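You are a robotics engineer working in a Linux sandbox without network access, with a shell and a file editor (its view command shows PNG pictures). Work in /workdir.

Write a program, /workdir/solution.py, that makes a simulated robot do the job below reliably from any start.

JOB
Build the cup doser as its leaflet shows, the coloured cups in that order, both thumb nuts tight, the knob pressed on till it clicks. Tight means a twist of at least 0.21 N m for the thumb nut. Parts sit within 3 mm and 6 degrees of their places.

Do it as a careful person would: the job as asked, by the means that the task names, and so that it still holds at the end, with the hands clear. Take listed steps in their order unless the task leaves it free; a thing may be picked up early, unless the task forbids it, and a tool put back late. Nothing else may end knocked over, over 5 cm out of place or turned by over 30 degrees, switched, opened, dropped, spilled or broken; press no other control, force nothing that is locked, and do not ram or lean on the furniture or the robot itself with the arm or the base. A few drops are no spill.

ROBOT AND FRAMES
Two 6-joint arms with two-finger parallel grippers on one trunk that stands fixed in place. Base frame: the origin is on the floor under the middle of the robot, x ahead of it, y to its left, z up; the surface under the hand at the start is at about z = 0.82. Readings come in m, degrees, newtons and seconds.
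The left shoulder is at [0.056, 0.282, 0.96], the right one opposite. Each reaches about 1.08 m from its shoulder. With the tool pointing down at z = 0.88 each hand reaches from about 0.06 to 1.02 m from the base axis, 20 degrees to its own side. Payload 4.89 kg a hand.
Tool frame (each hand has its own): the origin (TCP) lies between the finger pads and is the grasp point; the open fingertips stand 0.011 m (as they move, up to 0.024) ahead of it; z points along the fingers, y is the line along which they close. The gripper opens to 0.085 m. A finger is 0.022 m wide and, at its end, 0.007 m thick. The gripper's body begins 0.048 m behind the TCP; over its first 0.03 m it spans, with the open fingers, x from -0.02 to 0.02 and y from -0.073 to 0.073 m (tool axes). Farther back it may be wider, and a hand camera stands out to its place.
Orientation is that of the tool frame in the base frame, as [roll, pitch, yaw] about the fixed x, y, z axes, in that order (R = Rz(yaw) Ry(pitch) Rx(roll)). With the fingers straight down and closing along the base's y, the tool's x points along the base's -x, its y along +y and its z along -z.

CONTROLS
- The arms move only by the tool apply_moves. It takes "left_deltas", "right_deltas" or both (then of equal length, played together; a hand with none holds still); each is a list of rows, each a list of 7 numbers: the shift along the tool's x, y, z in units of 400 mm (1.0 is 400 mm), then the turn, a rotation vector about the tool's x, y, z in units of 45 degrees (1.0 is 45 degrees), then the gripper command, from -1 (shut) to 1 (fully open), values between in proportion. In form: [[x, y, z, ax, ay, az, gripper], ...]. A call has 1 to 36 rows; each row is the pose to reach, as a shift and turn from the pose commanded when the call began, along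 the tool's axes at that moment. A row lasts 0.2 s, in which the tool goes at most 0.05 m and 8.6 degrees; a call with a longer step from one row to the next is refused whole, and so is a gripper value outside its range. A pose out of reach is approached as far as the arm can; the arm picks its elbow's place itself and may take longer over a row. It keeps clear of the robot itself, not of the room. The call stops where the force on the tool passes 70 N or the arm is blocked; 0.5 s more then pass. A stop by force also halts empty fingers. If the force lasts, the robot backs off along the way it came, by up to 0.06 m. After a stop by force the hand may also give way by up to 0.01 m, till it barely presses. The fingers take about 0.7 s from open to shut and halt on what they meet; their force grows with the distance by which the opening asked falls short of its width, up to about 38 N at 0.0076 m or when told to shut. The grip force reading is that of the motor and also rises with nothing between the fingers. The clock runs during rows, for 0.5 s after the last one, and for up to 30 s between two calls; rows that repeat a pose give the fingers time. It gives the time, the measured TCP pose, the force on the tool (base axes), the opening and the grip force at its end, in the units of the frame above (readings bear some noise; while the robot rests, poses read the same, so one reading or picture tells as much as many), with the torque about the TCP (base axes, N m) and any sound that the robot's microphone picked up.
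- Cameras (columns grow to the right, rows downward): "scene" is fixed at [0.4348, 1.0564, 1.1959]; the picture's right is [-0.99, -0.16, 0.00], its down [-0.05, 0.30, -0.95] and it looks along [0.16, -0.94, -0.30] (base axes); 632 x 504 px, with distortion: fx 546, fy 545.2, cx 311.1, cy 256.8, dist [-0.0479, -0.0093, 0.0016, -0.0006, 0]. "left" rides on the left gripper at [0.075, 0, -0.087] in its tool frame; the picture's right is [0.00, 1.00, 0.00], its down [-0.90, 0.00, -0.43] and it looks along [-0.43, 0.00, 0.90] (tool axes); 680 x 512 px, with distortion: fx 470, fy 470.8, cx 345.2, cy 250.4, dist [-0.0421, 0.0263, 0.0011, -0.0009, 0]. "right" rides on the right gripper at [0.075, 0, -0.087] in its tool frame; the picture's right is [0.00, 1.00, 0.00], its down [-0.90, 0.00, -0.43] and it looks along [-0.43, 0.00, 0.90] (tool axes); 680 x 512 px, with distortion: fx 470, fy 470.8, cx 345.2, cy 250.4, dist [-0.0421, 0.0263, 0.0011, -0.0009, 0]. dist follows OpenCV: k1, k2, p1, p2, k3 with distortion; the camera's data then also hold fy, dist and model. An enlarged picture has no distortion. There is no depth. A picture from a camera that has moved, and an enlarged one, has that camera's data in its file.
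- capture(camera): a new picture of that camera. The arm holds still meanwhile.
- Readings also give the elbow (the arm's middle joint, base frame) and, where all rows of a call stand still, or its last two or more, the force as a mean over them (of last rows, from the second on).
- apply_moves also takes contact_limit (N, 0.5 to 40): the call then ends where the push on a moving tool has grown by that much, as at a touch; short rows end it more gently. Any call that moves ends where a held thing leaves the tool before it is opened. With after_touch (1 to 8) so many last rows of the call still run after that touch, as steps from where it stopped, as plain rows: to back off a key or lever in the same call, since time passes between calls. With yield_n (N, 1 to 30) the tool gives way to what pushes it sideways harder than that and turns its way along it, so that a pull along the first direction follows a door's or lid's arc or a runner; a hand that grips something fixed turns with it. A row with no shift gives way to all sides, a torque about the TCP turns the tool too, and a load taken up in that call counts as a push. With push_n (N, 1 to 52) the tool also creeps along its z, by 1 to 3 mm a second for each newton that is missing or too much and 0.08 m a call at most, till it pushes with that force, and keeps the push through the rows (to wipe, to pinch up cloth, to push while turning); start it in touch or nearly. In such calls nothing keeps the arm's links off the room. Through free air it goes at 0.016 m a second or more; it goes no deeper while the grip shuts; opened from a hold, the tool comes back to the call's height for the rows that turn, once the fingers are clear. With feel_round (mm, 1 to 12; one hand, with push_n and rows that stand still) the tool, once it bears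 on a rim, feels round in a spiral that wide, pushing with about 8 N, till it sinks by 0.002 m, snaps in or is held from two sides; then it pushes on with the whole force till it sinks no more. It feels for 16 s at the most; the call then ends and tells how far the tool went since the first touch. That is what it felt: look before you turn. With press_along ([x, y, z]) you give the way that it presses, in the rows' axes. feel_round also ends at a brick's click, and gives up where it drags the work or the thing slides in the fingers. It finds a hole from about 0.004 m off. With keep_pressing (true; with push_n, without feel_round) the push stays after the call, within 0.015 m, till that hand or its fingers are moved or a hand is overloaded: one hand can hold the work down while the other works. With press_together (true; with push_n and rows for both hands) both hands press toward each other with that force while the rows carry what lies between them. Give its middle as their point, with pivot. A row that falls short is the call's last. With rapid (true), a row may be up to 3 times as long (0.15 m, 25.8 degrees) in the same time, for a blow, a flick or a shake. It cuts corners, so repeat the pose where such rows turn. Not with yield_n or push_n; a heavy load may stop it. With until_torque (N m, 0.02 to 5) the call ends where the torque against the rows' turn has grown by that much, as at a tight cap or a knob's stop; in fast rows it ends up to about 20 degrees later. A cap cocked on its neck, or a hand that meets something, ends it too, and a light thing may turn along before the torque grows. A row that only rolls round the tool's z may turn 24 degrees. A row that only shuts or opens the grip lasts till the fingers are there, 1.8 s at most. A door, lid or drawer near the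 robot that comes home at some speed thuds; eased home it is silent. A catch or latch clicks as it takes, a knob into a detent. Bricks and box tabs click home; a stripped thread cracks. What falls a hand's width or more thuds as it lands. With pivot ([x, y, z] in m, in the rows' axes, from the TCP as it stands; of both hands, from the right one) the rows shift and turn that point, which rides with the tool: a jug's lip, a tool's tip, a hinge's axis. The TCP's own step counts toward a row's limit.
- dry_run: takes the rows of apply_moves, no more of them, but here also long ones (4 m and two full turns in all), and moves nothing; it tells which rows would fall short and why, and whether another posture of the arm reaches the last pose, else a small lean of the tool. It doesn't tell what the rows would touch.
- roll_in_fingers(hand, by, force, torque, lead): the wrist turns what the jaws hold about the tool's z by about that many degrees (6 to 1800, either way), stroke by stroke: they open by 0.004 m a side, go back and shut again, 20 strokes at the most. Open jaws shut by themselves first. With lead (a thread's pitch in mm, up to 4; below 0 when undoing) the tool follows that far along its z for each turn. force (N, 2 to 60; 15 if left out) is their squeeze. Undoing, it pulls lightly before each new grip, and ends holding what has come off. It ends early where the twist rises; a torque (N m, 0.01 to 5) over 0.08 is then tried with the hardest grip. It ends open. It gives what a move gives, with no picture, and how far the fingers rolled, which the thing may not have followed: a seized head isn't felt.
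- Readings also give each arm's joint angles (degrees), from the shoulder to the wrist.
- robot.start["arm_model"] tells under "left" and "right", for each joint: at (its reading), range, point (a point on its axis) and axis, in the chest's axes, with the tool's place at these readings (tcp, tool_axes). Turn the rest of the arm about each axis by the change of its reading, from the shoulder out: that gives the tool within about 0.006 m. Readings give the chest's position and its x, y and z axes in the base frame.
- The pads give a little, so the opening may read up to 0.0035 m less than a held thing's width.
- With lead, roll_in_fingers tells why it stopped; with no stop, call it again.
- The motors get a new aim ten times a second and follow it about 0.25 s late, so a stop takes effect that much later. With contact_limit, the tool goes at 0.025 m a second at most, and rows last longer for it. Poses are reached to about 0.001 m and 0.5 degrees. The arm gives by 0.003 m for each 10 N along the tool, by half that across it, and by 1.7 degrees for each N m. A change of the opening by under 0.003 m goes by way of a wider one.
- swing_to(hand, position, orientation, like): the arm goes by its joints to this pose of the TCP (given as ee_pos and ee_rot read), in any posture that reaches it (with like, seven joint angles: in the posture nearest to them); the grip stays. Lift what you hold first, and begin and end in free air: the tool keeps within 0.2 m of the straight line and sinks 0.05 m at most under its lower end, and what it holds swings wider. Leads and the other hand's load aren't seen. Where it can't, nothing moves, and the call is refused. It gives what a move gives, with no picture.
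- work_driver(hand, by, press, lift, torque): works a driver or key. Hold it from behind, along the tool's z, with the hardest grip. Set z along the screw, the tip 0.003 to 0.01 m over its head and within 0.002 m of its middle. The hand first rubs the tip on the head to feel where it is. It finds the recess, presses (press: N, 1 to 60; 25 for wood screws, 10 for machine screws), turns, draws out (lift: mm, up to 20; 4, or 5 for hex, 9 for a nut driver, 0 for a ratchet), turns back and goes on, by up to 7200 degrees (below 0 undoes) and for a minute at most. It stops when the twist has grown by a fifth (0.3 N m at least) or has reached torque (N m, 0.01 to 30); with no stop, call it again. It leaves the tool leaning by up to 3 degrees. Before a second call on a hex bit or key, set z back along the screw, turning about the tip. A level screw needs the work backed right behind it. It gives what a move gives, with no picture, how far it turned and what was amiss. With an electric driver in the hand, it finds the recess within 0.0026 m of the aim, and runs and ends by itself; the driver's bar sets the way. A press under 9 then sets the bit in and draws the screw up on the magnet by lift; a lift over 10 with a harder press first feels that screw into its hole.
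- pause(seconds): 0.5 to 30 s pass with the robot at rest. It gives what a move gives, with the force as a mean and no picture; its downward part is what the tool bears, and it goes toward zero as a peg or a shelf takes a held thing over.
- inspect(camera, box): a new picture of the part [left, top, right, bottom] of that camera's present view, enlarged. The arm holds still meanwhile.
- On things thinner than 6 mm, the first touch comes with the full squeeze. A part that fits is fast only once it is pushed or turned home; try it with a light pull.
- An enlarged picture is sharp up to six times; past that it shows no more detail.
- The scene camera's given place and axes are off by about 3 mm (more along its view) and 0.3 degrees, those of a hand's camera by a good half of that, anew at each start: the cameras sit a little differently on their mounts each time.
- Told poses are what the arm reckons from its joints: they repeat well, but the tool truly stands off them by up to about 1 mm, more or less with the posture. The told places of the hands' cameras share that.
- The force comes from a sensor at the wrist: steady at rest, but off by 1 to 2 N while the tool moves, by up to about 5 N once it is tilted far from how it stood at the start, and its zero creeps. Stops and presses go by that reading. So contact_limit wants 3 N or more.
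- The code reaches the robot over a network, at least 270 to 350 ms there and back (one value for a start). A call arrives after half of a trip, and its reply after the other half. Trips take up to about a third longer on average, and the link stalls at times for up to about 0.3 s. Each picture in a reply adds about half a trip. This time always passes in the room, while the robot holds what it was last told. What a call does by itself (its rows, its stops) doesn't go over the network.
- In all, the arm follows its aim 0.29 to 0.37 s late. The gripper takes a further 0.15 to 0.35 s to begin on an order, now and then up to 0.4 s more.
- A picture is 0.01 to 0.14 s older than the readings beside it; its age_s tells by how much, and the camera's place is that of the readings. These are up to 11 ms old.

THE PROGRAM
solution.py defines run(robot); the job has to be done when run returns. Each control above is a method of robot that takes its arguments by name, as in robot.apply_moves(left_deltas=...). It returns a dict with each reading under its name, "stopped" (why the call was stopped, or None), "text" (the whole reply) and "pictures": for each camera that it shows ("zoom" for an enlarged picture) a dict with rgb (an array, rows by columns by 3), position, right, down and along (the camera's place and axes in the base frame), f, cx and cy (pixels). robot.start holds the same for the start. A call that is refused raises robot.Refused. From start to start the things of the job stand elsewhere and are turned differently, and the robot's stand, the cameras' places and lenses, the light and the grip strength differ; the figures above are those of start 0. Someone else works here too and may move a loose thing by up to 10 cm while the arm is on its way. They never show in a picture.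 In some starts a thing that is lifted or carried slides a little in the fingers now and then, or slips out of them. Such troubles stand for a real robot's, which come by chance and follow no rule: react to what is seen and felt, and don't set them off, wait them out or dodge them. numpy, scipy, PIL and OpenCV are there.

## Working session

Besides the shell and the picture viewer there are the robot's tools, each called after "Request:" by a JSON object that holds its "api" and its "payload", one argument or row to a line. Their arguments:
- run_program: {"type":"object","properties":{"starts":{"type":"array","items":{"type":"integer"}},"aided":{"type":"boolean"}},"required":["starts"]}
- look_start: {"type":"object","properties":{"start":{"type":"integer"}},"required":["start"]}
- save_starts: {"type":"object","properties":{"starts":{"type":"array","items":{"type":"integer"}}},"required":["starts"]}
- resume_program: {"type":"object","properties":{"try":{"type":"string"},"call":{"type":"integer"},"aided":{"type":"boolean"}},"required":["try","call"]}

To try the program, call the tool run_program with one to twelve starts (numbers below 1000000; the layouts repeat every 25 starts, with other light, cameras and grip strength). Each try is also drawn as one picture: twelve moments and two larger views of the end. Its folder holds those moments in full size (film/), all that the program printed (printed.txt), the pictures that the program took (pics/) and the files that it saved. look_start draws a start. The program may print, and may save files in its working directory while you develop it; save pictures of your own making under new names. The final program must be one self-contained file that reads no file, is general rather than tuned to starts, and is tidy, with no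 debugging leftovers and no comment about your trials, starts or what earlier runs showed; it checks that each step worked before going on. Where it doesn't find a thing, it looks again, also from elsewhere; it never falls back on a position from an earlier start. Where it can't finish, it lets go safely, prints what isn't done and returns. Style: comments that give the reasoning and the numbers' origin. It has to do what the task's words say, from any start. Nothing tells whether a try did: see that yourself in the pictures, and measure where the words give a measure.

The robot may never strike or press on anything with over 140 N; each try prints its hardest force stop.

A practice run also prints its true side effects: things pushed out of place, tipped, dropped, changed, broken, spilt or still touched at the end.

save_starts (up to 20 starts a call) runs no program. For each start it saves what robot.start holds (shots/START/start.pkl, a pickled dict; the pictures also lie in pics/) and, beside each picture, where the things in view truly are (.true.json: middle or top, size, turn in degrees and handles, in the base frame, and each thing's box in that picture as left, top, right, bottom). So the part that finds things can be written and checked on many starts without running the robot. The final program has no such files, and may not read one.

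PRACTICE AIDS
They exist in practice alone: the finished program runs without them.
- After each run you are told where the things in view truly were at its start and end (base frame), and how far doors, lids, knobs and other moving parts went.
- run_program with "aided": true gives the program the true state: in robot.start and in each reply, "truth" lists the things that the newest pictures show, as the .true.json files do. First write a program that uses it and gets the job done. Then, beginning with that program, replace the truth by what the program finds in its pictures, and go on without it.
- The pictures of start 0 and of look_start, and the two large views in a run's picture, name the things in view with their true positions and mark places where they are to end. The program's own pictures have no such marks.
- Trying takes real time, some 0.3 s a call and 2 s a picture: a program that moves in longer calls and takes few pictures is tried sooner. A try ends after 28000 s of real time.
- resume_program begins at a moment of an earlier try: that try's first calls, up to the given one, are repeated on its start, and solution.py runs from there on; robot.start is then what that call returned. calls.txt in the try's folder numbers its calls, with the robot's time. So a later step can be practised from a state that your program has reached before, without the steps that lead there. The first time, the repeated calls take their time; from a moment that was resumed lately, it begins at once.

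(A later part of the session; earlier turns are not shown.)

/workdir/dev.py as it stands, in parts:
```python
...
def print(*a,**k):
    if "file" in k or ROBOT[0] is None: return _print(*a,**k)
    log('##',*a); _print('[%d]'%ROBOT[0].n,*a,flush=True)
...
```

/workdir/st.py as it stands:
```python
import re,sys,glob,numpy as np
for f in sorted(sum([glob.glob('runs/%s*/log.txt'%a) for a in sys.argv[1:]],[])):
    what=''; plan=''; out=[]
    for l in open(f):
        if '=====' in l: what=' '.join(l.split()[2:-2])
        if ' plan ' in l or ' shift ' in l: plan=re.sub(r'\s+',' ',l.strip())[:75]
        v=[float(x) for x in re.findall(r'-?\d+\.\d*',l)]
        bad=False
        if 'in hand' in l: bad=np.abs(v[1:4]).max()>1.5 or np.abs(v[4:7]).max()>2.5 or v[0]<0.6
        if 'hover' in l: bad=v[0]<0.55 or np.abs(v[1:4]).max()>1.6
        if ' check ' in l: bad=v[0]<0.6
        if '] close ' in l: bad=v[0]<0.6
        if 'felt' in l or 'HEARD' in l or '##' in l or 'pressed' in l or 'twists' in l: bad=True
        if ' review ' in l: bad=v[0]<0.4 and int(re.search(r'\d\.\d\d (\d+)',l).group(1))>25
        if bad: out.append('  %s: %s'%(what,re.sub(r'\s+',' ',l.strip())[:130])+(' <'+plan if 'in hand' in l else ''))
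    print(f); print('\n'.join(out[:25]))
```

Request:
{"api": "run_program", "payload": {
  "starts": [103,109,121,122,124,118,104,115,108,123,101,110]
}}

```text
start 103: the program ran to its end; ended at 1400 s after 501 calls; force stops 0; side effects: none; picture: runs/027_start103/film.png
truly, at the start (base frame, m): brass collar middle [0.839, 0.515, 0.834], turned 91.0 degrees; cup wheel middle [0.746, 0.315, 0.845], turned -90.0 degrees; green dose cup middle [0.866, -0.198, 0.84], turned 140.0 degrees; yellow dose cup middle [0.616, -0.296, 0.85], turned -79.0 degrees; red dose cup middle [0.763, -0.205, 0.85], turned -102.0 degrees; green dose cup middle [0.676, -0.222, 0.85], turned 81.0 degrees; yellow dose cup middle [0.852, -0.033, 0.84], turned 118.0 degrees; red dose cup middle [0.686, -0.337, 0.85], turned 65.0 degrees; blue bridge middle [0.796, 0.09, 0.846], turned -90.0 degrees; feed throat middle [0.853, -0.252, 0.84], turned -23.0 degrees; black spacer middle [0.695, 0.481, 0.855], turned -56.0 degrees; black spacer middle [0.85, 0.46, 0.846], turned 138.0 degrees; thumb nut middle [0.711, -0.077, 0.838], turned 106.0 degrees; thumb nut middle [0.875, -0.11, 0.828], turned -177.0 degrees; spindle knob middle [0.745, 0.557, 0.831], turned -90.0 degrees; doser base middle [0.67, 0.09, 0.875], turned -90.0 degrees
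truly, at the end (base frame, m): cup wheel middle [0.67, 0.09, 0.879], turned -89.0 degrees; green dose cup middle [0.67, 0.042, 0.866], turned 143.0 degrees; yellow dose cup middle [0.712, 0.067, 0.866], turned -76.0 degrees; red dose cup middle [0.711, 0.115, 0.866], turned -104.0 degrees; green dose cup middle [0.669, 0.138, 0.866], turned 42.0 degrees; yellow dose cup middle [0.629, 0.114, 0.866], turned 114.0 degrees; red dose cup middle [0.628, 0.066, 0.866], turned 63.0 degrees; blue bridge middle [0.67, 0.09, 0.901], turned -90.0 degrees; feed throat middle [0.671, 0.042, 0.921], turned 150.0 degrees; black spacer middle [0.67, 0.195, 0.871], turned -55.0 degrees; black spacer middle [0.669, -0.015, 0.871], turned 142.0 degrees; thumb nut middle [0.67, 0.195, 0.913], turned 94.0 degrees; thumb nut middle [0.67, -0.015, 0.913], turned 165.0 degrees; spindle knob middle [0.67, 0.09, 0.917], turned -86.0 degrees
truly, parts that move: reset button slides from 0 (shut) to 4 (open) mm: -0 at the start, -0 to -0 on the way, -0 at the end; gauge plunger slides from 0 (shut) to 45 (open) mm: -0 at the start, -0 to -0 on the way, -0 at the end; emergency stop button slides from 0 (shut) to 8 (open) mm: 0 at the start, 0 to 0 on the way, 0 at the end; cycle button slides from 0 (shut) to 4 (open) mm: -0 at the start, -0 to -0 on the way, -0 at the end
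[132] Trying again: the yellow cup has moved
[500] Done.

start 109: the program ran to its end; ended at 1327 s after 449 calls; force stops 0; side effects: none; picture: runs/027_start109/film.png
truly, at the start (base frame, m): brass collar middle [0.705, 0.539, 0.839], turned 34.0 degrees; cup wheel middle [0.796, 0.365, 0.845], turned -90.0 degrees; green dose cup middle [0.923, -0.163, 0.84], turned -119.0 degrees; yellow dose cup middle [0.735, -0.065, 0.85], turned -127.0 degrees; red dose cup middle [0.914, 0.194, 0.84], turned 112.0 degrees; green dose cup middle [0.709, -0.203, 0.85], turned -48.0 degrees; yellow dose cup middle [0.795, -0.334, 0.84], turned -15.0 degrees; red dose cup middle [0.72, -0.325, 0.84], turned 41.0 degrees; blue bridge middle [0.846, 0.14, 0.846], turned -90.0 degrees; feed throat middle [0.755, -0.259, 0.851], turned -73.0 degrees; black spacer middle [0.678, 0.411, 0.855], turned 42.0 degrees; black spacer middle [0.825, 0.549, 0.855], turned 28.0 degrees; thumb nut middle [0.885, -0.244, 0.832], turned 65.0 degrees; thumb nut middle [0.893, -0.056, 0.828], turned -61.0 degrees; spindle knob middle [0.921, 0.446, 0.831], turned -9.0 degrees; doser base middle [0.72, 0.14, 0.875], turned -90.0 degrees
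truly, at the end (base frame, m): cup wheel middle [0.72, 0.14, 0.879], turned -90.0 degrees; green dose cup middle [0.72, 0.093, 0.866], turned -153.0 degrees; yellow dose cup middle [0.678, 0.164, 0.866], turned -122.0 degrees; red dose cup middle [0.761, 0.164, 0.866], turned 107.0 degrees; green dose cup middle [0.72, 0.187, 0.866], turned -44.0 degrees; yellow dose cup middle [0.762, 0.116, 0.866], turned -19.0 degrees; red dose cup middle [0.679, 0.116, 0.866], turned -4.0 degrees; blue bridge middle [0.72, 0.14, 0.901], turned -90.0 degrees; feed throat middle [0.72, 0.092, 0.921], turned 116.0 degrees; black spacer middle [0.721, 0.244, 0.871], turned 38.0 degrees; black spacer middle [0.72, 0.034, 0.871], turned 28.0 degrees; thumb nut middle [0.72, 0.035, 0.913], turned -139.0 degrees; thumb nut middle [0.72, 0.245, 0.913], turned -87.0 degrees; spindle knob middle [0.72, 0.14, 0.917], turned -10.0 degrees
truly, parts that move: reset button slides from 0 (shut) to 4 (open) mm: -0 at the start, -0 to -0 on the way, -0 at the end; gauge plunger slides from 0 (shut) to 45 (open) mm: -0 at the start, -0 to -0 on the way, -0 at the end
[448] Done.

start 121: the program ran to its end; ended at 1305 s after 442 calls; force stops 0; side effects: none; picture: runs/027_start121/film.png
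truly, at the start (base frame, m): brass collar middle [0.885, 0.324, 0.835], turned -150.0 degrees; cup wheel middle [0.796, 0.215, 0.845], turned -90.0 degrees; green dose cup middle [0.744, -0.204, 0.85], turned 122.0 degrees; yellow dose cup middle [0.677, -0.179, 0.85], turned 52.0 degrees; red dose cup middle [0.929, -0.297, 0.84], turned -142.0 degrees; green dose cup middle [0.66, -0.368, 0.85], turned 129.0 degrees; yellow dose cup middle [0.814, -0.319, 0.85], turned 17.0 degrees; red dose cup middle [0.758, -0.301, 0.85], turned -111.0 degrees; blue bridge middle [0.846, -0.01, 0.846], turned -90.0 degrees; feed throat middle [0.913, -0.384, 0.84], turned 103.0 degrees; black spacer middle [0.648, 0.351, 0.855], turned -94.0 degrees; black spacer middle [0.82, 0.434, 0.846], turned -177.0 degrees; thumb nut middle [0.68, -0.439, 0.838], turned -154.0 degrees; thumb nut middle [0.78, -0.4, 0.838], turned 165.0 degrees; spindle knob middle [0.745, 0.37, 0.841], turned 150.0 degrees; doser base middle [0.72, -0.01, 0.875], turned -90.0 degrees
truly, at the end (base frame, m): cup wheel middle [0.72, -0.01, 0.879], turned -90.0 degrees; green dose cup middle [0.72, 0.039, 0.866], turned 88.0 degrees; yellow dose cup middle [0.678, 0.015, 0.866], turned 36.0 degrees; red dose cup middle [0.678, -0.033, 0.866], turned -143.0 degrees; green dose cup middle [0.719, -0.058, 0.866], turned 85.0 degrees; yellow dose cup middle [0.761, -0.033, 0.866], turned 16.0 degrees; red dose cup middle [0.762, 0.014, 0.866], turned -107.0 degrees; blue bridge middle [0.72, -0.009, 0.901], turned -90.0 degrees; feed throat middle [0.72, -0.057, 0.921], turned 46.0 degrees; black spacer middle [0.72, 0.095, 0.871], turned -95.0 degrees; black spacer middle [0.72, -0.115, 0.871], turned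 -173.0 degrees; thumb nut middle [0.72, -0.115, 0.913], turned -180.0 degrees; thumb nut middle [0.72, 0.095, 0.913], turned 147.0 degrees; spindle knob middle [0.72, -0.01, 0.917], turned 150.0 degrees
truly, parts that move: reset button slides from 0 (shut) to 4 (open) mm: -0 at the start, -0 to -0 on the way, -0 at the end; gauge plunger slides from 0 (shut) to 45 (open) mm: -0 at the start, -0 to -0 on the way, -0 at the end
[441] Done.

start 122: the program ran to its end; ended at 1498 s after 514 calls; force stops 0; side effects: none; picture: runs/027_start122/film.png
truly, at the start (base frame, m): brass collar middle [0.797, 0.495, 0.829], turned -162.0 degrees; cup wheel middle [0.796, 0.265, 0.845], turned -90.0 degrees; green dose cup middle [0.943, -0.177, 0.84], turned -27.0 degrees; yellow dose cup middle [0.901, -0.167, 0.834], turned 84.0 degrees; red dose cup middle [0.923, -0.007, 0.84], turned -115.0 degrees; green dose cup middle [0.794, -0.191, 0.85], turned -45.0 degrees; yellow dose cup middle [0.899, -0.296, 0.84], turned 92.0 degrees; red dose cup middle [0.724, -0.214, 0.85], turned 30.0 degrees; blue bridge middle [0.846, 0.04, 0.846], turned -90.0 degrees; feed throat middle [0.83, -0.306, 0.865], turned -142.0 degrees; black spacer middle [0.914, 0.364, 0.846], turned -9.0 degrees; black spacer middle [0.711, 0.482, 0.846], turned -77.0 degrees; thumb nut middle [0.716, -0.418, 0.828], turned -16.0 degrees; thumb nut middle [0.769, -0.416, 0.828], turned -125.0 degrees; spindle knob middle [0.918, 0.308, 0.831], turned 105.0 degrees; doser base middle [0.72, 0.04, 0.875], turned -90.0 degrees
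truly, at the end (base frame, m): cup wheel middle [0.72, 0.04, 0.879], turned -90.0 degrees; green dose cup middle [0.719, -0.008, 0.866], turned -76.0 degrees; yellow dose cup middle [0.679, 0.064, 0.866], turned -83.0 degrees; red dose cup middle [0.761, 0.064, 0.866], turned -129.0 degrees; green dose cup middle [0.72, 0.088, 0.866], turned -84.0 degrees; yellow dose cup middle [0.761, 0.015, 0.866], turned 134.0 degrees; red dose cup middle [0.679, 0.017, 0.866], turned 26.0 degrees; blue bridge middle [0.72, 0.041, 0.901], turned -90.0 degrees; feed throat middle [0.72, -0.007, 0.921], turned -27.0 degrees; black spacer middle [0.72, 0.145, 0.871], turned -2.0 degrees; black spacer middle [0.72, -0.065, 0.871], turned -80.0 degrees; thumb nut middle [0.72, 0.145, 0.913], turned -131.0 degrees; thumb nut middle [0.72, -0.065, 0.913], turned -68.0 degrees; spindle knob middle [0.72, 0.04, 0.917], turned 104.0 degrees
truly, parts that move: reset button slides from 0 (shut) to 4 (open) mm: -0 at the start, -0 to -0 on the way, -0 at the end; gauge plunger slides from 0 (shut) to 45 (open) mm: -0 at the start, -0 to -0 on the way, -0 at the end; outfeed guard slides from 0 (shut) to 380 (open) mm: 0 at the start, 0 to 0 on the way, 0 at the end; emergency stop button slides from 0 (shut) to 8 (open) mm: 0 at the start, 0 to 0 on the way, 0 at the end
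[224] Trying again: the fingers did not close on the green cup as they should
[513] Done.

start 124: the program ran to its end; ended at 1421 s after 474 calls; force stops 0; side effects: none; picture: runs/027_start124/film.png
truly, at the start (base frame, m): brass collar middle [0.585, 0.487, 0.829], turned 21.0 degrees; cup wheel middle [0.646, 0.265, 0.845], turned -90.0 degrees; green dose cup middle [0.788, -0.201, 0.84], turned -157.0 degrees; yellow dose cup middle [0.759, -0.046, 0.84], turned 8.0 degrees; red dose cup middle [0.611, -0.419, 0.834], turned -176.0 degrees; green dose cup middle [0.633, -0.295, 0.85], turned 92.0 degrees; yellow dose cup middle [0.676, -0.143, 0.85], turned -33.0 degrees; red dose cup middle [0.701, -0.265, 0.85], turned 74.0 degrees; blue bridge middle [0.696, 0.04, 0.846], turned -90.0 degrees; feed throat middle [0.702, -0.328, 0.862], turned 93.0 degrees; black spacer middle [0.778, 0.262, 0.846], turned 171.0 degrees; black spacer middle [0.51, 0.418, 0.855], turned 23.0 degrees; thumb nut middle [0.675, -0.403, 0.83], turned 128.0 degrees; thumb nut middle [0.52, -0.387, 0.838], turned -115.0 degrees; spindle knob middle [0.619, 0.383, 0.841], turned 139.0 degrees; doser base middle [0.57, 0.04, 0.875], turned -90.0 degrees
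truly, at the end (base frame, m): cup wheel middle [0.57, 0.04, 0.879], turned -89.0 degrees; green dose cup middle [0.569, 0.089, 0.866], turned 168.0 degrees; yellow dose cup middle [0.611, 0.017, 0.866], turned 2.0 degrees; red dose cup middle [0.529, 0.016, 0.866], turned 56.0 degrees; green dose cup middle [0.57, -0.007, 0.866], turned 53.0 degrees; yellow dose cup middle [0.528, 0.064, 0.866], turned -34.0 degrees; red dose cup middle [0.612, 0.065, 0.866], turned 144.0 degrees; blue bridge middle [0.57, 0.04, 0.901], turned -90.0 degrees; feed throat middle [0.57, -0.008, 0.921], turned 120.0 degrees; black spacer middle [0.57, 0.145, 0.871], turned 169.0 degrees; black spacer middle [0.57, -0.065, 0.871], turned 41.0 degrees; thumb nut middle [0.57, -0.065, 0.913], turned 64.0 degrees; thumb nut middle [0.57, 0.145, 0.913], turned -139.0 degrees; spindle knob middle [0.57, 0.04, 0.917], turned 139.0 degrees; check scale tare button middle [0.499, -0.785, 0.839], slid to -0.0 (shut 0.0, open 0.002)
truly, parts that move: reset button slides from 0 (shut) to 4 (open) mm: -0 at the start, -0 to -0 on the way, -0 at the end; outfeed guard slides from 0 (shut) to 380 (open) mm: 0 at the start, 0 to 0 on the way, 0 at the end; check scale tare button slides from 0 (shut) to 2 (open) mm: -0 at the start, -0 to -0 on the way, -0 at the end
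[350] Trying again: the thumb nut has moved
[473] Done.

start 118: the program ran to its end; ended at 1533 s after 507 calls; force stops 0; side effects: none; picture: runs/027_start118/film.png
truly, at the start (base frame, m): brass collar middle [0.709, 0.487, 0.839], turned 172.0 degrees; cup wheel middle [0.796, 0.315, 0.845], turned -90.0 degrees; green dose cup middle [0.921, -0.176, 0.84], turned 100.0 degrees; yellow dose cup middle [0.81, -0.432, 0.84], turned 173.0 degrees; red dose cup middle [0.717, -0.218, 0.85], turned -150.0 degrees; green dose cup middle [0.645, -0.112, 0.85], turned -91.0 degrees; yellow dose cup middle [0.947, -0.29, 0.84], turned -11.0 degrees; red dose cup middle [0.712, -0.381, 0.84], turned -155.0 degrees; blue bridge middle [0.846, 0.09, 0.846], turned -90.0 degrees; feed throat middle [0.788, -0.249, 0.862], turned 169.0 degrees; black spacer middle [0.704, 0.427, 0.855], turned 99.0 degrees; black spacer middle [0.902, 0.171, 0.846], turned 19.0 degrees; thumb nut middle [0.855, -0.148, 0.838], turned -32.0 degrees; thumb nut middle [0.742, -0.316, 0.838], turned 6.0 degrees; spindle knob middle [0.913, 0.392, 0.831], turned 43.0 degrees; gauge plunger middle [0.95, -0.45, 1.096], slid to -0.0 (shut 0.0, open 0.045)
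truly, at the end (base frame, m): cup wheel middle [0.72, 0.09, 0.879], turned -90.0 degrees; green dose cup middle [0.719, 0.043, 0.866], turned 56.0 degrees; yellow dose cup middle [0.761, 0.066, 0.866], turned -113.0 degrees; red dose cup middle [0.762, 0.113, 0.866], turned -145.0 degrees; green dose cup middle [0.72, 0.138, 0.866], turned -135.0 degrees; yellow dose cup middle [0.678, 0.115, 0.866], turned 105.0 degrees; red dose cup middle [0.678, 0.067, 0.866], turned -155.0 degrees; blue bridge middle [0.72, 0.09, 0.901], turned -90.0 degrees; feed throat middle [0.721, 0.042, 0.921], turned -167.0 degrees; black spacer middle [0.72, -0.015, 0.871], turned 102.0 degrees; black spacer middle [0.72, 0.195, 0.871], turned 11.0 degrees; thumb nut middle [0.72, 0.195, 0.913], turned -51.0 degrees; thumb nut middle [0.72, -0.015, 0.913], turned -23.0 degrees; spindle knob middle [0.72, 0.09, 0.917], turned 50.0 degrees
truly, parts that move: gauge plunger slides from 0 (shut) to 45 (open) mm: -0 at the start, -0 to -0 on the way, -0 at the end; reset button slides from 0 (shut) to 4 (open) mm: -0 at the start, -0 to -0 on the way, -0 at the end
[506] Done.

start 104: the program ran to its end; ended at 1458 s after 496 calls; force stops 0; side effects: none; picture: runs/027_start104/film.png
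truly, at the start (base frame, m): brass collar middle [0.674, 0.367, 0.839], turned -10.0 degrees; cup wheel middle [0.746, 0.215, 0.845], turned -90.0 degrees; green dose cup middle [0.671, -0.461, 0.84], turned 155.0 degrees; yellow dose cup middle [0.6, -0.426, 0.85], turned -32.0 degrees; red dose cup middle [0.825, -0.166, 0.85], turned -43.0 degrees; green dose cup middle [0.853, -0.252, 0.84], turned -123.0 degrees; yellow dose cup middle [0.728, -0.502, 0.84], turned -30.0 degrees; red dose cup middle [0.795, -0.248, 0.85], turned -19.0 degrees; blue bridge middle [0.796, -0.01, 0.846], turned -90.0 degrees; feed throat middle [0.763, -0.337, 0.862], turned 139.0 degrees; black spacer middle [0.646, 0.431, 0.846], turned -51.0 degrees; black spacer middle [0.604, 0.301, 0.855], turned 79.0 degrees; thumb nut middle [0.842, -0.424, 0.828], turned -179.0 degrees; thumb nut middle [0.855, -0.351, 0.828], turned -104.0 degrees; spindle knob middle [0.613, 0.38, 0.841], turned -169.0 degrees; doser base middle [0.67, -0.01, 0.875], turned -90.0 degrees
truly, at the end (base frame, m): cup wheel middle [0.669, -0.01, 0.879], turned -89.0 degrees; green dose cup middle [0.67, -0.057, 0.866], turned 112.0 degrees; yellow dose cup middle [0.628, 0.014, 0.866], turned -30.0 degrees; red dose cup middle [0.71, 0.015, 0.866], turned -41.0 degrees; green dose cup middle [0.669, 0.037, 0.866], turned -156.0 degrees; yellow dose cup middle [0.712, -0.034, 0.866], turned -7.0 degrees; red dose cup middle [0.629, -0.034, 0.866], turned -18.0 degrees; blue bridge middle [0.67, -0.01, 0.901], turned -90.0 degrees; feed throat middle [0.669, -0.058, 0.921], turned 163.0 degrees; black spacer middle [0.669, -0.116, 0.871], turned -53.0 degrees; black spacer middle [0.67, 0.095,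 0.871], turned 80.0 degrees; thumb nut middle [0.669, -0.115, 0.913], turned 160.0 degrees; thumb nut middle [0.67, 0.095, 0.913], turned -127.0 degrees; spindle knob middle [0.67, -0.01, 0.917], turned -165.0 degrees
truly, parts that move: reset button slides from 0 (shut) to 4 (open) mm: -0 at the start, -0 to -0 on the way, -0 at the end; gauge plunger slides from 0 (shut) to 45 (open) mm: -0 at the start, -0 to -0 on the way, -0 at the end
[54] Trying again: the fingers did not close on the collar as they should
[280] Trying again: the spacer slipped out of the fingers
[495] Done.

start 115: the program ran to its end; ended at 1439 s after 502 calls; force stops 0; side effects: none; picture: runs/027_start115/film.png
truly, at the start (base frame, m): brass collar middle [0.632, 0.426, 0.839], turned -61.0 degrees; cup wheel middle [0.746, 0.315, 0.845], turned -90.0 degrees; green dose cup middle [0.615, -0.321, 0.85], turned -33.0 degrees; yellow dose cup middle [0.877, -0.086, 0.84], turned 7.0 degrees; red dose cup middle [0.838, -0.203, 0.84], turned -54.0 degrees; green dose cup middle [0.598, -0.144, 0.85], turned 3.0 degrees; yellow dose cup middle [0.733, -0.375, 0.84], turned -56.0 degrees; red dose cup middle [0.781, -0.223, 0.85], turned 155.0 degrees; blue bridge middle [0.796, 0.09, 0.846], turned -90.0 degrees; feed throat middle [0.712, -0.152, 0.862], turned 133.0 degrees; black spacer middle [0.863, 0.498, 0.846], turned 121.0 degrees; black spacer middle [0.71, 0.545, 0.846], turned -134.0 degrees; thumb nut middle [0.841, -0.063, 0.834], turned -87.0 degrees; thumb nut middle [0.614, -0.265, 0.838], turned -95.0 degrees; spindle knob middle [0.87, 0.416, 0.831], turned -45.0 degrees; doser base middle [0.67, 0.09, 0.875], turned -90.0 degrees
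truly, at the end (base frame, m): cup wheel middle [0.67, 0.09, 0.879], turned -90.0 degrees; green dose cup middle [0.669, 0.042, 0.866], turned -70.0 degrees; yellow dose cup middle [0.629, 0.115, 0.866], turned 21.0 degrees; red dose cup middle [0.711, 0.114, 0.866], turned -53.0 degrees; green dose cup middle [0.67, 0.138, 0.866], turned -33.0 degrees; yellow dose cup middle [0.711, 0.066, 0.866], turned -56.0 degrees; red dose cup middle [0.628, 0.066, 0.866], turned 155.0 degrees; blue bridge middle [0.67, 0.089, 0.901], turned -90.0 degrees; feed throat middle [0.671, 0.041, 0.921], turned 152.0 degrees; black spacer middle [0.67, -0.015, 0.871], turned 116.0 degrees; black spacer middle [0.671, 0.195, 0.871], turned -134.0 degrees; thumb nut middle [0.67, 0.195, 0.913], turned 1.0 degrees; thumb nut middle [0.67, -0.015, 0.913], turned -112.0 degrees; spindle knob middle [0.67, 0.09, 0.917], turned 172.0 degrees
truly, parts that move: reset button slides from 0 (shut) to 4 (open) mm: -0 at the start, -0 to -0 on the way, -0 at the end; gauge plunger slides from 0 (shut) to 45 (open) mm: -0 at the start, -0 to -0 on the way, -0 at the end
[501] Done.

start 108: the program ran to its end; ended at 1352 s after 461 calls; force stops 0; side effects: none; picture: runs/027_start108/film.png
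truly, at the start (base frame, m): brass collar middle [0.684, 0.483, 0.834], turned 12.0 degrees; cup wheel middle [0.746, 0.265, 0.845], turned -90.0 degrees; green dose cup middle [0.853, -0.113, 0.84], turned 176.0 degrees; yellow dose cup middle [0.713, -0.216, 0.85], turned -13.0 degrees; red dose cup middle [0.598, -0.409, 0.84], turned 117.0 degrees; green dose cup middle [0.772, -0.258, 0.85], turned 113.0 degrees; yellow dose cup middle [0.742, -0.426, 0.84], turned -161.0 degrees; red dose cup middle [0.854, -0.046, 0.84], turned 30.0 degrees; blue bridge middle [0.796, 0.04, 0.846], turned -90.0 degrees; feed throat middle [0.635, -0.173, 0.862], turned 146.0 degrees; black spacer middle [0.809, 0.437, 0.855], turned -34.0 degrees; black spacer middle [0.815, 0.505, 0.83], turned 174.0 degrees; thumb nut middle [0.598, -0.292, 0.838], turned -37.0 degrees; thumb nut middle [0.869, -0.168, 0.828], turned -11.0 degrees; spindle knob middle [0.856, 0.34, 0.831], turned -46.0 degrees; doser base middle [0.67, 0.04, 0.875], turned -90.0 degrees
truly, at the end (base frame, m): cup wheel middle [0.67, 0.04, 0.879], turned -90.0 degrees; green dose cup middle [0.67, 0.089, 0.866], turned 132.0 degrees; yellow dose cup middle [0.628, 0.065, 0.866], turned -16.0 degrees; red dose cup middle [0.628, 0.018, 0.866], turned 113.0 degrees; green dose cup middle [0.669, -0.007, 0.866], turned 67.0 degrees; yellow dose cup middle [0.711, 0.016, 0.866], turned -157.0 degrees; red dose cup middle [0.711, 0.064, 0.866], turned 28.0 degrees; blue bridge middle [0.67, 0.041, 0.901], turned -90.0 degrees; feed throat middle [0.67, -0.007, 0.921], turned 164.0 degrees; black spacer middle [0.67, 0.145, 0.871], turned -35.0 degrees; black spacer middle [0.669, -0.065, 0.871], turned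 82.0 degrees; thumb nut middle [0.67, -0.065, 0.913], turned -61.0 degrees; thumb nut middle [0.67, 0.145, 0.913], turned -32.0 degrees; spindle knob middle [0.67, 0.04, 0.917], turned -49.0 degrees
truly, parts that move: reset button slides from 0 (shut) to 4 (open) mm: -0 at the start, -0 to -0 on the way, -0 at the end; gauge plunger slides from 0 (shut) to 45 (open) mm: -0 at the start, -0 to -0 on the way, -0 at the end; check scale tare button slides from 0 (shut) to 2 (open) mm: -0 at the start, -0 to -0 on the way, -0 at the end; emergency stop button slides from 0 (shut) to 8 (open) mm: 0 at the start, 0 to 0 on the way, 0 at the end; cycle button slides from 0 (shut) to 4 (open) mm: -0 at the start, -0 to -0 on the way, -0 at the end
[460] Done.

start 123: the program ran to its end; ended at 1680 s after 581 calls; force stops 0; side effects: none; picture: runs/027_start123/film.png
truly, at the start (base frame, m): brass collar middle [0.774, 0.21, 0.829], turned -71.0 degrees; cup wheel middle [0.668, 0.395, 0.845], turned 87.0 degrees; green dose cup middle [0.602, -0.153, 0.85], turned 52.0 degrees; yellow dose cup middle [0.754, -0.001, 0.834], turned -59.0 degrees; red dose cup middle [0.567, -0.331, 0.84], turned 77.0 degrees; green dose cup middle [0.702, -0.135, 0.85], turned -169.0 degrees; yellow dose cup middle [0.715, -0.078, 0.85], turned -118.0 degrees; red dose cup middle [0.696, -0.227, 0.85], turned -59.0 degrees; blue bridge middle [0.696, 0.14, 0.846], turned -90.0 degrees; feed throat middle [0.578, -0.22, 0.862], turned 106.0 degrees; black spacer middle [0.636, 0.532, 0.855], turned 37.0 degrees; black spacer middle [0.55, 0.43, 0.855], turned 13.0 degrees; thumb nut middle [0.615, -0.301, 0.83], turned -174.0 degrees; thumb nut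 middle [0.512, -0.299, 0.833], turned -172.0 degrees; spindle knob middle [0.764, 0.523, 0.831], turned -12.0 degrees; doser base middle [0.57, 0.14, 0.875], turned -90.0 degrees
truly, at the end (base frame, m): cup wheel middle [0.57, 0.14, 0.879], turned 90.0 degrees; green dose cup middle [0.57, 0.187, 0.866], turned 69.0 degrees; yellow dose cup middle [0.529, 0.165, 0.866], turned 128.0 degrees; red dose cup middle [0.527, 0.117, 0.866], turned 82.0 degrees; green dose cup middle [0.569, 0.091, 0.866], turned -153.0 degrees; yellow dose cup middle [0.611, 0.115, 0.866], turned -123.0 degrees; red dose cup middle [0.611, 0.163, 0.866], turned -58.0 degrees; blue bridge middle [0.57, 0.139, 0.901], turned -90.0 degrees; feed throat middle [0.57, 0.092, 0.921], turned 131.0 degrees; black spacer middle [0.57, 0.034, 0.871], turned 38.0 degrees; black spacer middle [0.57, 0.245, 0.871], turned 14.0 degrees; thumb nut middle [0.57, 0.035, 0.913], turned -10.0 degrees; thumb nut middle [0.57, 0.245, 0.913], turned -96.0 degrees; spindle knob middle [0.57, 0.14, 0.917], turned 171.0 degrees; check scale tare button middle [0.499, -0.685, 0.839], slid to -0.0 (shut 0.0, open 0.002)
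truly, parts that move: reset button slides from 0 (shut) to 4 (open) mm: -0 at the start, -0 to -0 on the way, -0 at the end; outfeed guard slides from 0 (shut) to 380 (open) mm: 0 at the start, 0 to 0 on the way, 0 at the end; check scale tare button slides from 0 (shut) to 2 (open) mm: -0 at the start, -0 to -0 on the way, -0 at the end
[76] Trying again: the wheel slipped out of the fingers
[154] Trying again: the yellow cup slipped out of the fingers
[371] Trying again: the thumb nut slipped out of the fingers
[420] Trying again: the fingers did not close on the thumb nut as they should
[580] Done.

start 101: the program ran to its end; ended at 1380 s after 447 calls; force stops 0; side effects: none; picture: runs/027_start101/film.png
truly, at the start (base frame, m): brass collar middle [0.909, 0.322, 0.829], turned 131.0 degrees; cup wheel middle [0.796, 0.415, 0.845], turned -90.0 degrees; green dose cup middle [0.646, -0.173, 0.85], turned 79.0 degrees; yellow dose cup middle [0.788, -0.115, 0.85], turned -54.0 degrees; red dose cup middle [0.88, -0.254, 0.84], turned -121.0 degrees; green dose cup middle [0.763, -0.265, 0.834], turned 2.0 degrees; yellow dose cup middle [0.824, -0.22, 0.85], turned 12.0 degrees; red dose cup middle [0.899, -0.151, 0.84], turned -43.0 degrees; blue bridge middle [0.846, 0.19, 0.846], turned -90.0 degrees; feed throat middle [0.922, -0.033, 0.852], turned -127.0 degrees; black spacer middle [0.688, 0.355, 0.855], turned -140.0 degrees; black spacer middle [0.666, 0.504, 0.855], turned -92.0 degrees; thumb nut middle [0.763, 0.03, 0.838], turned 129.0 degrees; thumb nut middle [0.908, 0.059, 0.828], turned 128.0 degrees; spindle knob middle [0.73, 0.678, 0.833], turned -40.0 degrees; doser base middle [0.72, 0.19, 0.875],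 turned -90.0 degrees
truly, at the end (base frame, m): cup wheel middle [0.72, 0.19, 0.879], turned -90.0 degrees; green dose cup middle [0.72, 0.237, 0.866], turned 125.0 degrees; yellow dose cup middle [0.679, 0.213, 0.866], turned -55.0 degrees; red dose cup middle [0.679, 0.166, 0.866], turned -104.0 degrees; green dose cup middle [0.719, 0.141, 0.866], turned 74.0 degrees; yellow dose cup middle [0.761, 0.165, 0.866], turned 8.0 degrees; red dose cup middle [0.761, 0.214, 0.866], turned -38.0 degrees; blue bridge middle [0.72, 0.189, 0.901], turned -90.0 degrees; feed throat middle [0.72, 0.14, 0.921], turned -101.0 degrees; black spacer middle [0.721, 0.295, 0.871], turned -126.0 degrees; black spacer middle [0.719, 0.084, 0.871], turned -92.0 degrees; thumb nut middle [0.72, 0.295, 0.913], turned 155.0 degrees; thumb nut middle [0.72, 0.085, 0.913], turned 102.0 degrees; spindle knob middle [0.72, 0.19, 0.917], turned -73.0 degrees
truly, parts that move: reset button slides from 0 (shut) to 4 (open) mm: -0 at the start, -0 to -0 on the way, -0 at the end; gauge plunger slides from 0 (shut) to 45 (open) mm: -0 at the start, -0 to -0 on the way, -0 at the end
[446] Done.

start 110: the program ran to its end; ended at 1314 s after 444 calls; force stops 0; side effects: none; picture: runs/027_start110/film.png
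truly, at the start (base frame, m): brass collar middle [0.617, 0.417, 0.839], turned 93.0 degrees; cup wheel middle [0.746, 0.365, 0.845], turned -90.0 degrees; green dose cup middle [0.856, -0.052, 0.84], turned 66.0 degrees; yellow dose cup middle [0.729, -0.266, 0.85], turned 33.0 degrees; red dose cup middle [0.598, -0.032, 0.85], turned -151.0 degrees; green dose cup middle [0.863, 0.132, 0.84], turned 148.0 degrees; yellow dose cup middle [0.753, -0.168, 0.85], turned 112.0 degrees; red dose cup middle [0.847, -0.113, 0.84], turned 149.0 degrees; blue bridge middle [0.796, 0.14, 0.846], turned -90.0 degrees; feed throat middle [0.843, -0.251, 0.852], turned 134.0 degrees; black spacer middle [0.791, 0.485, 0.855], turned -47.0 degrees; black spacer middle [0.665, 0.555, 0.855], turned 80.0 degrees; thumb nut middle [0.728, -0.094, 0.838], turned -121.0 degrees; thumb nut middle [0.652, -0.316, 0.828], turned 118.0 degrees; spindle knob middle [0.601, 0.365, 0.841], turned 109.0 degrees; doser base middle [0.67, 0.14, 0.875], turned -90.0 degrees
truly, at the end (base frame, m): cup wheel middle [0.67, 0.14, 0.879], turned -91.0 degrees; green dose cup middle [0.669, 0.092, 0.866], turned 30.0 degrees; yellow dose cup middle [0.711, 0.116, 0.866], turned 33.0 degrees; red dose cup middle [0.712, 0.163, 0.866], turned -154.0 degrees; green dose cup middle [0.67, 0.188, 0.866], turned 104.0 degrees; yellow dose cup middle [0.629, 0.165, 0.866], turned 114.0 degrees; red dose cup middle [0.628, 0.116, 0.866], turned 148.0 degrees; blue bridge middle [0.67, 0.14, 0.901], turned -90.0 degrees; feed throat middle [0.671, 0.092, 0.921], turned 155.0 degrees; black spacer middle [0.67, 0.245, 0.871], turned -50.0 degrees; black spacer middle [0.67, 0.035, 0.871], turned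 74.0 degrees; thumb nut middle [0.669, 0.245, 0.913], turned -136.0 degrees; thumb nut middle [0.67, 0.035, 0.913], turned 172.0 degrees; spindle knob middle [0.67, 0.14, 0.917], turned 114.0 degrees
truly, parts that move: reset button slides from 0 (shut) to 4 (open) mm: -0 at the start, -0 to -0 on the way, -0 at the end; gauge plunger slides from 0 (shut) to 45 (open) mm: -0 at the start, -0 to -0 on the way, -0 at the end
[49] Trying again: the collar has moved
[443] Done.
```

```bash
cd /workdir; python3 st.py 027 | grep -v twists | cut -c1-170; echo; grep -h twists runs/027*/log.txt | python3 -c "
import sys,re
for l in sys.stdin:
    v=[float(x) for x in l[l.index('twists [')+8:l.index(']',8)].split()]; print(len(v),sorted(v)[-2:],l[l.index(']',8)+1:].strip(),end=' | ')
"; echo; for f in runs/027*/log.txt; do sed -n '/===== knob/,/===== feed/p' $f | grep -E "lowered|pressed" | tail -1 | cut -c1-100; done
```

```text
runs/027_start101/log.txt
  green cup: [104] close green cup score 0.58 lean 1 [ 0.6442 -0.1722 0.8524]
  yellow cup: [132] in hand share 0.77 [-0.3 -1.9 -0.7] [-0.1 0.7 0.4] <[124] plan right tilt -10 cost 4.9 [ 2. -10. -1.] [ 0. -10. 0.]
  red cup: [152] in hand share 0.71 [-0. -1.8 -0. ] [-0.4 0.9 0.3] <[144] plan right tilt 0 cost 4.6 [-19. -2. -1.] [-0. -0. 0.]
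  green cup: [167] hover share 0.82 [-0.3 1.9 -0.2]
  green cup: [173] in hand share 0.79 [ 0.2 -1.1 0.5] [-0.2 2.5 3.9] <[164] plan right tilt -20 cost 8.2 [-91. 62. 0.] [-52. -20. 0.]
  yellow cup: [193] in hand share 0.77 [-0.3 -1.2 -0.7] [-0.5 1. 5.4] <[185] plan right tilt -10 cost 5.1 [ 5. -10. -2.] [ -1. -10. 0.]
  knob: [398] in hand share 0.82 [0.6 1. 1.6] [-0. -0. 0.5] <[390] shift knob left tilt 70 cost 7.9 [ 50. -17. 0.] [50. 70. 0.] to [0.73
  feed throat: [446] ## Done.
runs/027_start103/log.txt
  yellow cup: [132] hover share 0.06 [-0.8 0.2 -0. ]
  yellow cup: [132] ## Trying again: the yellow cup has moved
  yellow cup: [137] close yellow cup score 0.10 lean 107 [ 0.8399 -0.0454 0.8526]
  feed throat: [488] in hand share 0.74 [0. 0.8 0. ] [ 0.1 0.2 -2.7] <[480] plan right tilt -20 cost 3.2 [ -4. -20. 0.] [ 20. -20. 0.]
  feed throat: [500] ## Done.
runs/027_start104/log.txt
  collar: [54] ## Trying again: the fingers did not close on the collar as they should
  collar: [59] close collar score 0.00 lean 89 [0.6789 0.355 0.8479]
  spacer: [280] HEARD thud
  spacer: [280] ## Trying again: the spacer slipped out of the fingers
  spacer: [303] felt the left tool went since the first touch: [-0.0004, -0.0004, 0.0] [-1.2 -0. 1. ] [-1.8 1.4 2.6]
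  bridge: [325] felt the left tool went since the first touch: [0.0, 0.0002, -0.0042] | stopped in row 3 (left hand): it sank and bears agai
  thumb nut: [348] felt the right tool went since the first touch: [0.0013, 0.0004, -0.0086] | stopped in row 3 (right hand): it sank and bears
  feed throat: [495] ## Done.
runs/027_start108/log.txt
  feed throat: [460] ## Done.
runs/027_start109/log.txt
  thumb nut: [320] close thumb nut score 0.56 lean 45 [ 0.8852 -0.2447 0.8345]
  thumb nut: [329] in hand share 0.82 [-0.6 0.1 -1.8] [ 0. -0. 1.4] <[320] shift thumb nut right tilt 50 cost 11.5 [168. 6. 14.] [-40. 50. 0.] t
  feed throat: [429] felt the right tool went since the first touch: [-0.002, 0.0015, -0.0023] [-2.4 0.7 15.1] [-0.6 0.9 7.7]
  feed throat: [433] in hand share 0.61 [-3.7 -0.1 -2.9] [ 0.2 -6.7 -2.3] <[415] plan right tilt -20 cost 4.4 [-152. 48. -0.] [-70. -20. 0.]
  feed throat: [448] ## Done.
runs/027_start110/log.txt
  collar: [49] hover share 0.02 [0.3 0.2 0. ]
  collar: [49] ## Trying again: the collar has moved
  collar: [54] close collar score 0.00 lean 1 [0.6047 0.4066 0.8406]
  bridge: [281] felt the left tool went since the first touch: [0.0011, -0.0006, -0.0004] [ 0.8 -0.7 -0.1] [-12.5 0.8 7.4]
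  feed throat: [443] ## Done.
runs/027_start115/log.txt
  thumb nut: [316] in hand share 0.93 [ 0.7 -0.9 2. ] [-0. 0.5 -0.7] <[308] shift thumb nut left tilt 70 cost 9.2 [ 0. -21. 0.] [40. 70. 0.] to [
  knob: [436] in hand share 0.82 [-1.1 0.8 -3.1] [-0. 0.3 -0.2] <[427] shift knob left tilt -120 cost 9.8 [118. 60. -1.] [-150. -30. 0.] to 
  knob: [452] in hand share 0.85 [ 0.9 -1.2 2.3] [-0.1 -0.8 0.6] <[444] shift knob left tilt 70 cost 11.1 [ 34. -16. -10.] [40. 70. 0.] to [0
  feed throat: [501] ## Done.
runs/027_start118/log.txt
  feed throat: [506] ## Done.
runs/027_start121/log.txt
  feed throat: [412] in hand share 0.62 [ 0.2 -0.6 0.5] [ 0. -2.7 1. ] <[404] shift feed throat right tilt -70 cost 5.3 [-6. -0. -0.] [-150. -1. 0.
  feed throat: [441] ## Done.
runs/027_start122/log.txt
  wheel: [77] in hand share 0.52 [ 0.6 -0.5 1.7] [-0.2 -1.7 -1.4] <[69] plan left tilt 0 cost 2.8 [-0. -0. 0.] [0. 0. 0.]
  yellow cup: [155] in hand share 0.81 [-0.7 0.8 -2. ] [-0. -0.4 -1.3] <[146] shift yellow cup right tilt 80 cost 6.9 [170. -3. 0.] [-0. -3. 0.] to
  green cup: [224] ## Trying again: the fingers did not close on the green cup as they should
  green cup: [229] close green cup score 0.00 lean 0 [ 0.9436 -0.1781 0.8436]
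  feed throat: [501] in hand share 0.73 [-0.2 -0.1 -0.4] [ 0.2 0.7 -3.3] <[493] plan right tilt -20 cost 3.3 [ 2. -20. -0.] [ 20. -20. 0.]
  feed throat: [513] ## Done.
runs/027_start123/log.txt
  wheel: [76] HEARD thud
  wheel: [76] ## Trying again: the wheel slipped out of the fingers
  yellow cup: [154] ## Trying again: the yellow cup slipped out of the fingers
  thumb nut: [371] ## Trying again: the thumb nut slipped out of the fingers
  thumb nut: [420] ## Trying again: the fingers did not close on the thumb nut as they should
  thumb nut: [425] close thumb nut score 0.00 lean 90 [ 0.5796 -0.04 0.8463]
  knob: [530] in hand share 0.81 [1. 0.9 2.7] [-0. 1. 1.2] <[522] shift knob left tilt 70 cost 10.0 [ 3. -19. -11.] [40. 70. 0.] to [0.
  feed throat: [580] ## Done.
runs/027_start124/log.txt
  thumb nut: [350] hover share 0.05 [-0.3 -1.4 -0. ]
  thumb nut: [350] ## Trying again: the thumb nut has moved
  thumb nut: [355] close thumb nut score 0.13 lean 115 [ 0.6866 -0.3907 0.8481]
  feed throat: [461] in hand share 0.75 [-0.2 0.1 -0.4] [ 0.1 0. -2.6] <[453] plan right tilt -20 cost 3.1 [ -5. -20. -0.] [ 20. -20. 0.]
  feed throat: [473] ## Done.

10 [0.45, 0.49] 33.4 | 14 [0.34, 0.36] 33.9 | 21 [0.21, 0.25] 20.7 | 17 [0.28, 0.3] 20.8 | 16 [0.28, 0.35] 21.3 | 8 [0.27, 0.3] 43.7 | 8 [0.3, 0.38] 43.9 | 21 [0.27, 0.35] 25.0 | 19 [0.27, 0.29] 24.8 | 7 [0.3, 0.34] 22.8 | 11 [0.31, 0.4] 22.3 | 10 [0.31, 0.38] 35.9 | 14 [0.31, 0.38] 36.4 | 12 [0.33, 0.39] 22.9 | 4 [0.29, 0.32] 22.7 | 7 [0.27, 0.34] 29.8 | 9 [0.35, 0.39] 30.1 | 11 [0.29, 0.31] 43.4 | 12 [0.35, 0.38] 43.9 | 9 [0.28, 0.34] 37.1 | 11 [0.27, 0.28] 36.8 | 9 [0.34, 0.47] 40.4 | 8 [0.27, 0.29] 40.7 | 11 [0.31, 0.33] 31.8 | 5 [0.32, 0.37] 32.0 | 
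[418] lowered None [0.2 0.2 0.8] [-1.2 -1.   6.6] snap
[454] lowered None [0.5 0.2 0.3] [-1.3  3.   6.6] snap
[453] lowered None [ 0.1 -0.2  0.2] [-1.1  0.3  5.2] snap
[431] lowered None [ 0.6 -0.3  0.7] [0.  1.5 6.3] snap
[406] lowered touch [0.5 0.  0.8] [ 1.3 -0.8  0.4] snap
[413] lowered None [0.1 0.1 0.9] [1.  0.5 5.4] snap
[472] lowered touch [0.1 0.1 0.7] [ 0.  -0.5  0.7] snap
[477] lowered None [0.2 0.1 0.7] [-1.2  1.1  6. ] snap
[395] lowered touch [0.6 0.  0.6] [-0.4 -0.4  1.2] snap
[467] lowered None [0.8 0.1 0.1] [1.7 0.9 3.7] snap
[550] lowered touch [0.6 0.1 0.3] [ 0.5 -1.7 -1.2] snap
[444] lowered None [ 0.4 -0.1  0.2] [0.2 1.3 5.2] snap
```

```bash
cd /workdir && echo 104; sed -n '/^\[27[0-9]\]/,/^\[35[0-9]\]/p' runs/027_start104/log.txt | grep -v stock | cut -c1-135; echo 110; sed -n '/===== bridge/,/===== thumb/p' runs/027_start110/log.txt | cut -c1-135; echo 109;  sed -n '/===== feed/,/review/p' runs/027_start109/log.txt | cut -c1-135
```

```text
104
[273] close spacer score 0.83 lean 0 [0.6451 0.4312 0.8481]
[273] plan left tilt 0 cost 2.7 [26. -0. -0.] [ 0.  0. -0.]
[275] hover share 0.83 [ 0.4 -0.1 -0.1]
[278] grip gap 19.2 of 20.0 miss [ 0.4 -0.1  0.1] [-0.6 -0.5  0.3] 43.4
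[280] HEARD thud
[280] STOP stopped in row 18 (left hand): the held thing left the tool; the commanded pose is now the measured one
[280] ## Trying again: the spacer slipped out of the fingers
[290] close spacer score 0.87 lean 0 [0.652  0.2222 0.8584]
[290] plan left tilt -20 cost 3.1 [  1. -20.   0.] [  0. -20.  -0.]
[292] hover share 0.94 [-0.2 -0.5 -0.2]
[295] grip gap 20.0 of 20.0 miss [-0.2 -0.2  0.1] [1.2 0.7 1.1] 44.1
[298] in hand share 0.84 [-0.1  0.  -0.3] [-0.1  1.7  1.5]
[298] base [-0.8  -0.57 -0.27] 0.65 154
[302] lowered touch [-0.1  0.  74.8] [0.  0.3 0.7] 
[303] felt the left tool went since the first touch: [-0.0004, -0.0004, 0.0] [-1.2 -0.   1. ] [-1.8  1.4  2.6]
[304] lowered None [-1.  -0.2  0.9] [-2.7  2.4  8. ] 
[305] check spacer share 0.87 [ 0.2 -0.6 -0.2] lean 1.6
[308] check spacer share 0.89 [ 0.3 -1.2 -1. ] lean 0.4
[308] ===== bridge t=740 cpu=172
[312] close bridge score 0.88 lean 0 [ 0.7953 -0.0097  0.8481]
[312] plan left tilt 0 cost 3.6 [-90.  -0.  -0.] [-90.  -0.  -0.]
[314] hover share 0.85 [-0.2 -0.7  0.1]
[317] grip gap 42.0 of 42.0 miss [0.4 0.2 0.7] [-0.4 -0.4  0.9] 43.6
[320] in hand share 0.84 [-0.1 -1.4 -0.2] [-0.   0.2 -0.3]
[320] base [-0.2  -0.38 -0.01] 0.44 54
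[324] lowered touch [ 0.4 -0.1  4. ] [-1.6 -1.9  1.7] 
[325] STOP stopped in row 3 (left hand): it sank and bears again, or is held from two sides; the commanded pose is now the measured one
[325] felt the left tool went since the first touch: [0.0, 0.0002, -0.0042] | stopped in row 3 (left hand): it sank and bears again, or
[326] lowered None [ 0.2  0.1 -0.1] [-0.6 -1.6  1.9] 
[327] check bridge share 0.79 [ 0.2 -0.1  0.4] lean 0.1
[330] check bridge share 0.88 [ 0.1 -0.1  0.1] lean 0.1
[330] ===== thumb nut t=789 cpu=172
[335] close thumb nut score 0.84 lean 1 [ 0.8544 -0.3507  0.8308]
[335] plan right tilt 0 cost 4.3 [-3. -0. -1.] [ 0.  0. -0.]
[337] hover share 0.58 [ 0. -0.  0.]
[340] grip gap 29.2 of 29.4 miss [ 0.4 -0.3  0.5] [-0.2 -0.5  0.2] 44.3
[343] in hand share 0.83 [-0.1 -0.8 -0.2] [-0.1 -1.4 -0.1]
[343] base [ 0.02  0.45 -0.43] 0.65 158
[347] lowered touch [-0.7 -0.4 17.5] [-1.4  0.1  1.3] 
[348] STOP stopped in row 3 (right hand): it sank and bears again, or is held from two sides; the commanded pose is now the measured on
[348] felt the right tool went since the first touch: [0.0013, 0.0004, -0.0086] | stopped in row 3 (right hand): it sank and bears agai
[349] lowered touch [ 0.9 -0.3  8.8] [-0.4 -0.9  1.6] 
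[350] check thumb nut share 0.84 [ 1.  -0.   7.8] lean 0.3
110
[264] ===== bridge t=616 cpu=169
[268] close bridge score 0.87 lean 0 [0.796  0.1415 0.8478]
[268] plan left tilt 0 cost 3.4 [-90.  -0.  -0.] [-90.  -0.  -0.]
[270] hover share 0.82 [ 0.5 -0.3 -0. ]
[273] grip gap 42.0 of 42.0 miss [-0.1  0.6  0.2] [1.  0.7 0.4] 35.4
[276] in hand share 0.88 [-0.   0.1 -0.1] [ 0.   0.3 -0.2]
[276] base [ 0.42 -0.28  0.02] 0.45 57
[280] lowered touch [-0.   0.   4.3] [ 0.7  0.1 -0.8] 
[281] felt the left tool went since the first touch: [0.0011, -0.0006, -0.0004] [ 0.8 -0.7 -0.1] [-12.5   0.8   7.4]
[282] lowered None [ 0.9 -0.8 -0.2] [-12.9   2.4  11.1] 
[283] check bridge share 0.82 [ 1.2 -0.4  0.2] lean 0.3
[286] check bridge share 0.87 [ 0.9 -0.5  0.5] lean 0.2
[286] ===== thumb nut t=675 cpu=170
109
[410] ===== feed throat t=1197 cpu=164
[415] close feed throat score 0.78 lean 68 [ 0.7549 -0.2592  0.8539]
[415] plan right tilt -20 cost 4.4 [-152.   48.   -0.] [-70. -20.   0.]
[418] hover share 0.81 [-0.5 -0.2 -0.2]
[421] grip gap 54.0 of 53.2 miss [-0.  -0.4  0.2] [-0.4 -0.1 -1.1] 22.9
[424] slid? 0.67
[424] in hand share 0.67 [-0.2  0.7 -0.5] [-0.  -0.2  0.1]
[428] lowered touch [-0.9 -0.9 17.2] [-1.1  0.1  0.9] 
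[429] felt the right tool went since the first touch: [-0.002, 0.0015, -0.0023] [-2.4  0.7 15.1] [-0.6  0.9  7.7]
[430] lowered touch [-2.2 -0.1 13.8] [ 0.3 -0.1 -0.2] 
[433] slid? 0.61
[433] in hand share 0.61 [-3.7 -0.1 -2.9] [ 0.2 -6.7 -2.3]
[435] in hand share 0.62 [ 0.3 -1.   0.7] [ 0.1 -1.  -0.5]
[439] lowered None [ 0.1 -0.2 -0. ] [-0.1  1.   3.5] 
[440] check feed throat share 0.68 [ 0.  -0.5  0.4] lean 0.1
[443] check feed throat share 0.76 [-0.  -0.8  0.4] lean 0.2
[448] wheel [ 0.12  0.29 18.76] askew 0.29 share 0.73
[448] review collar 0.00 0 [0. 0. 0.]
```

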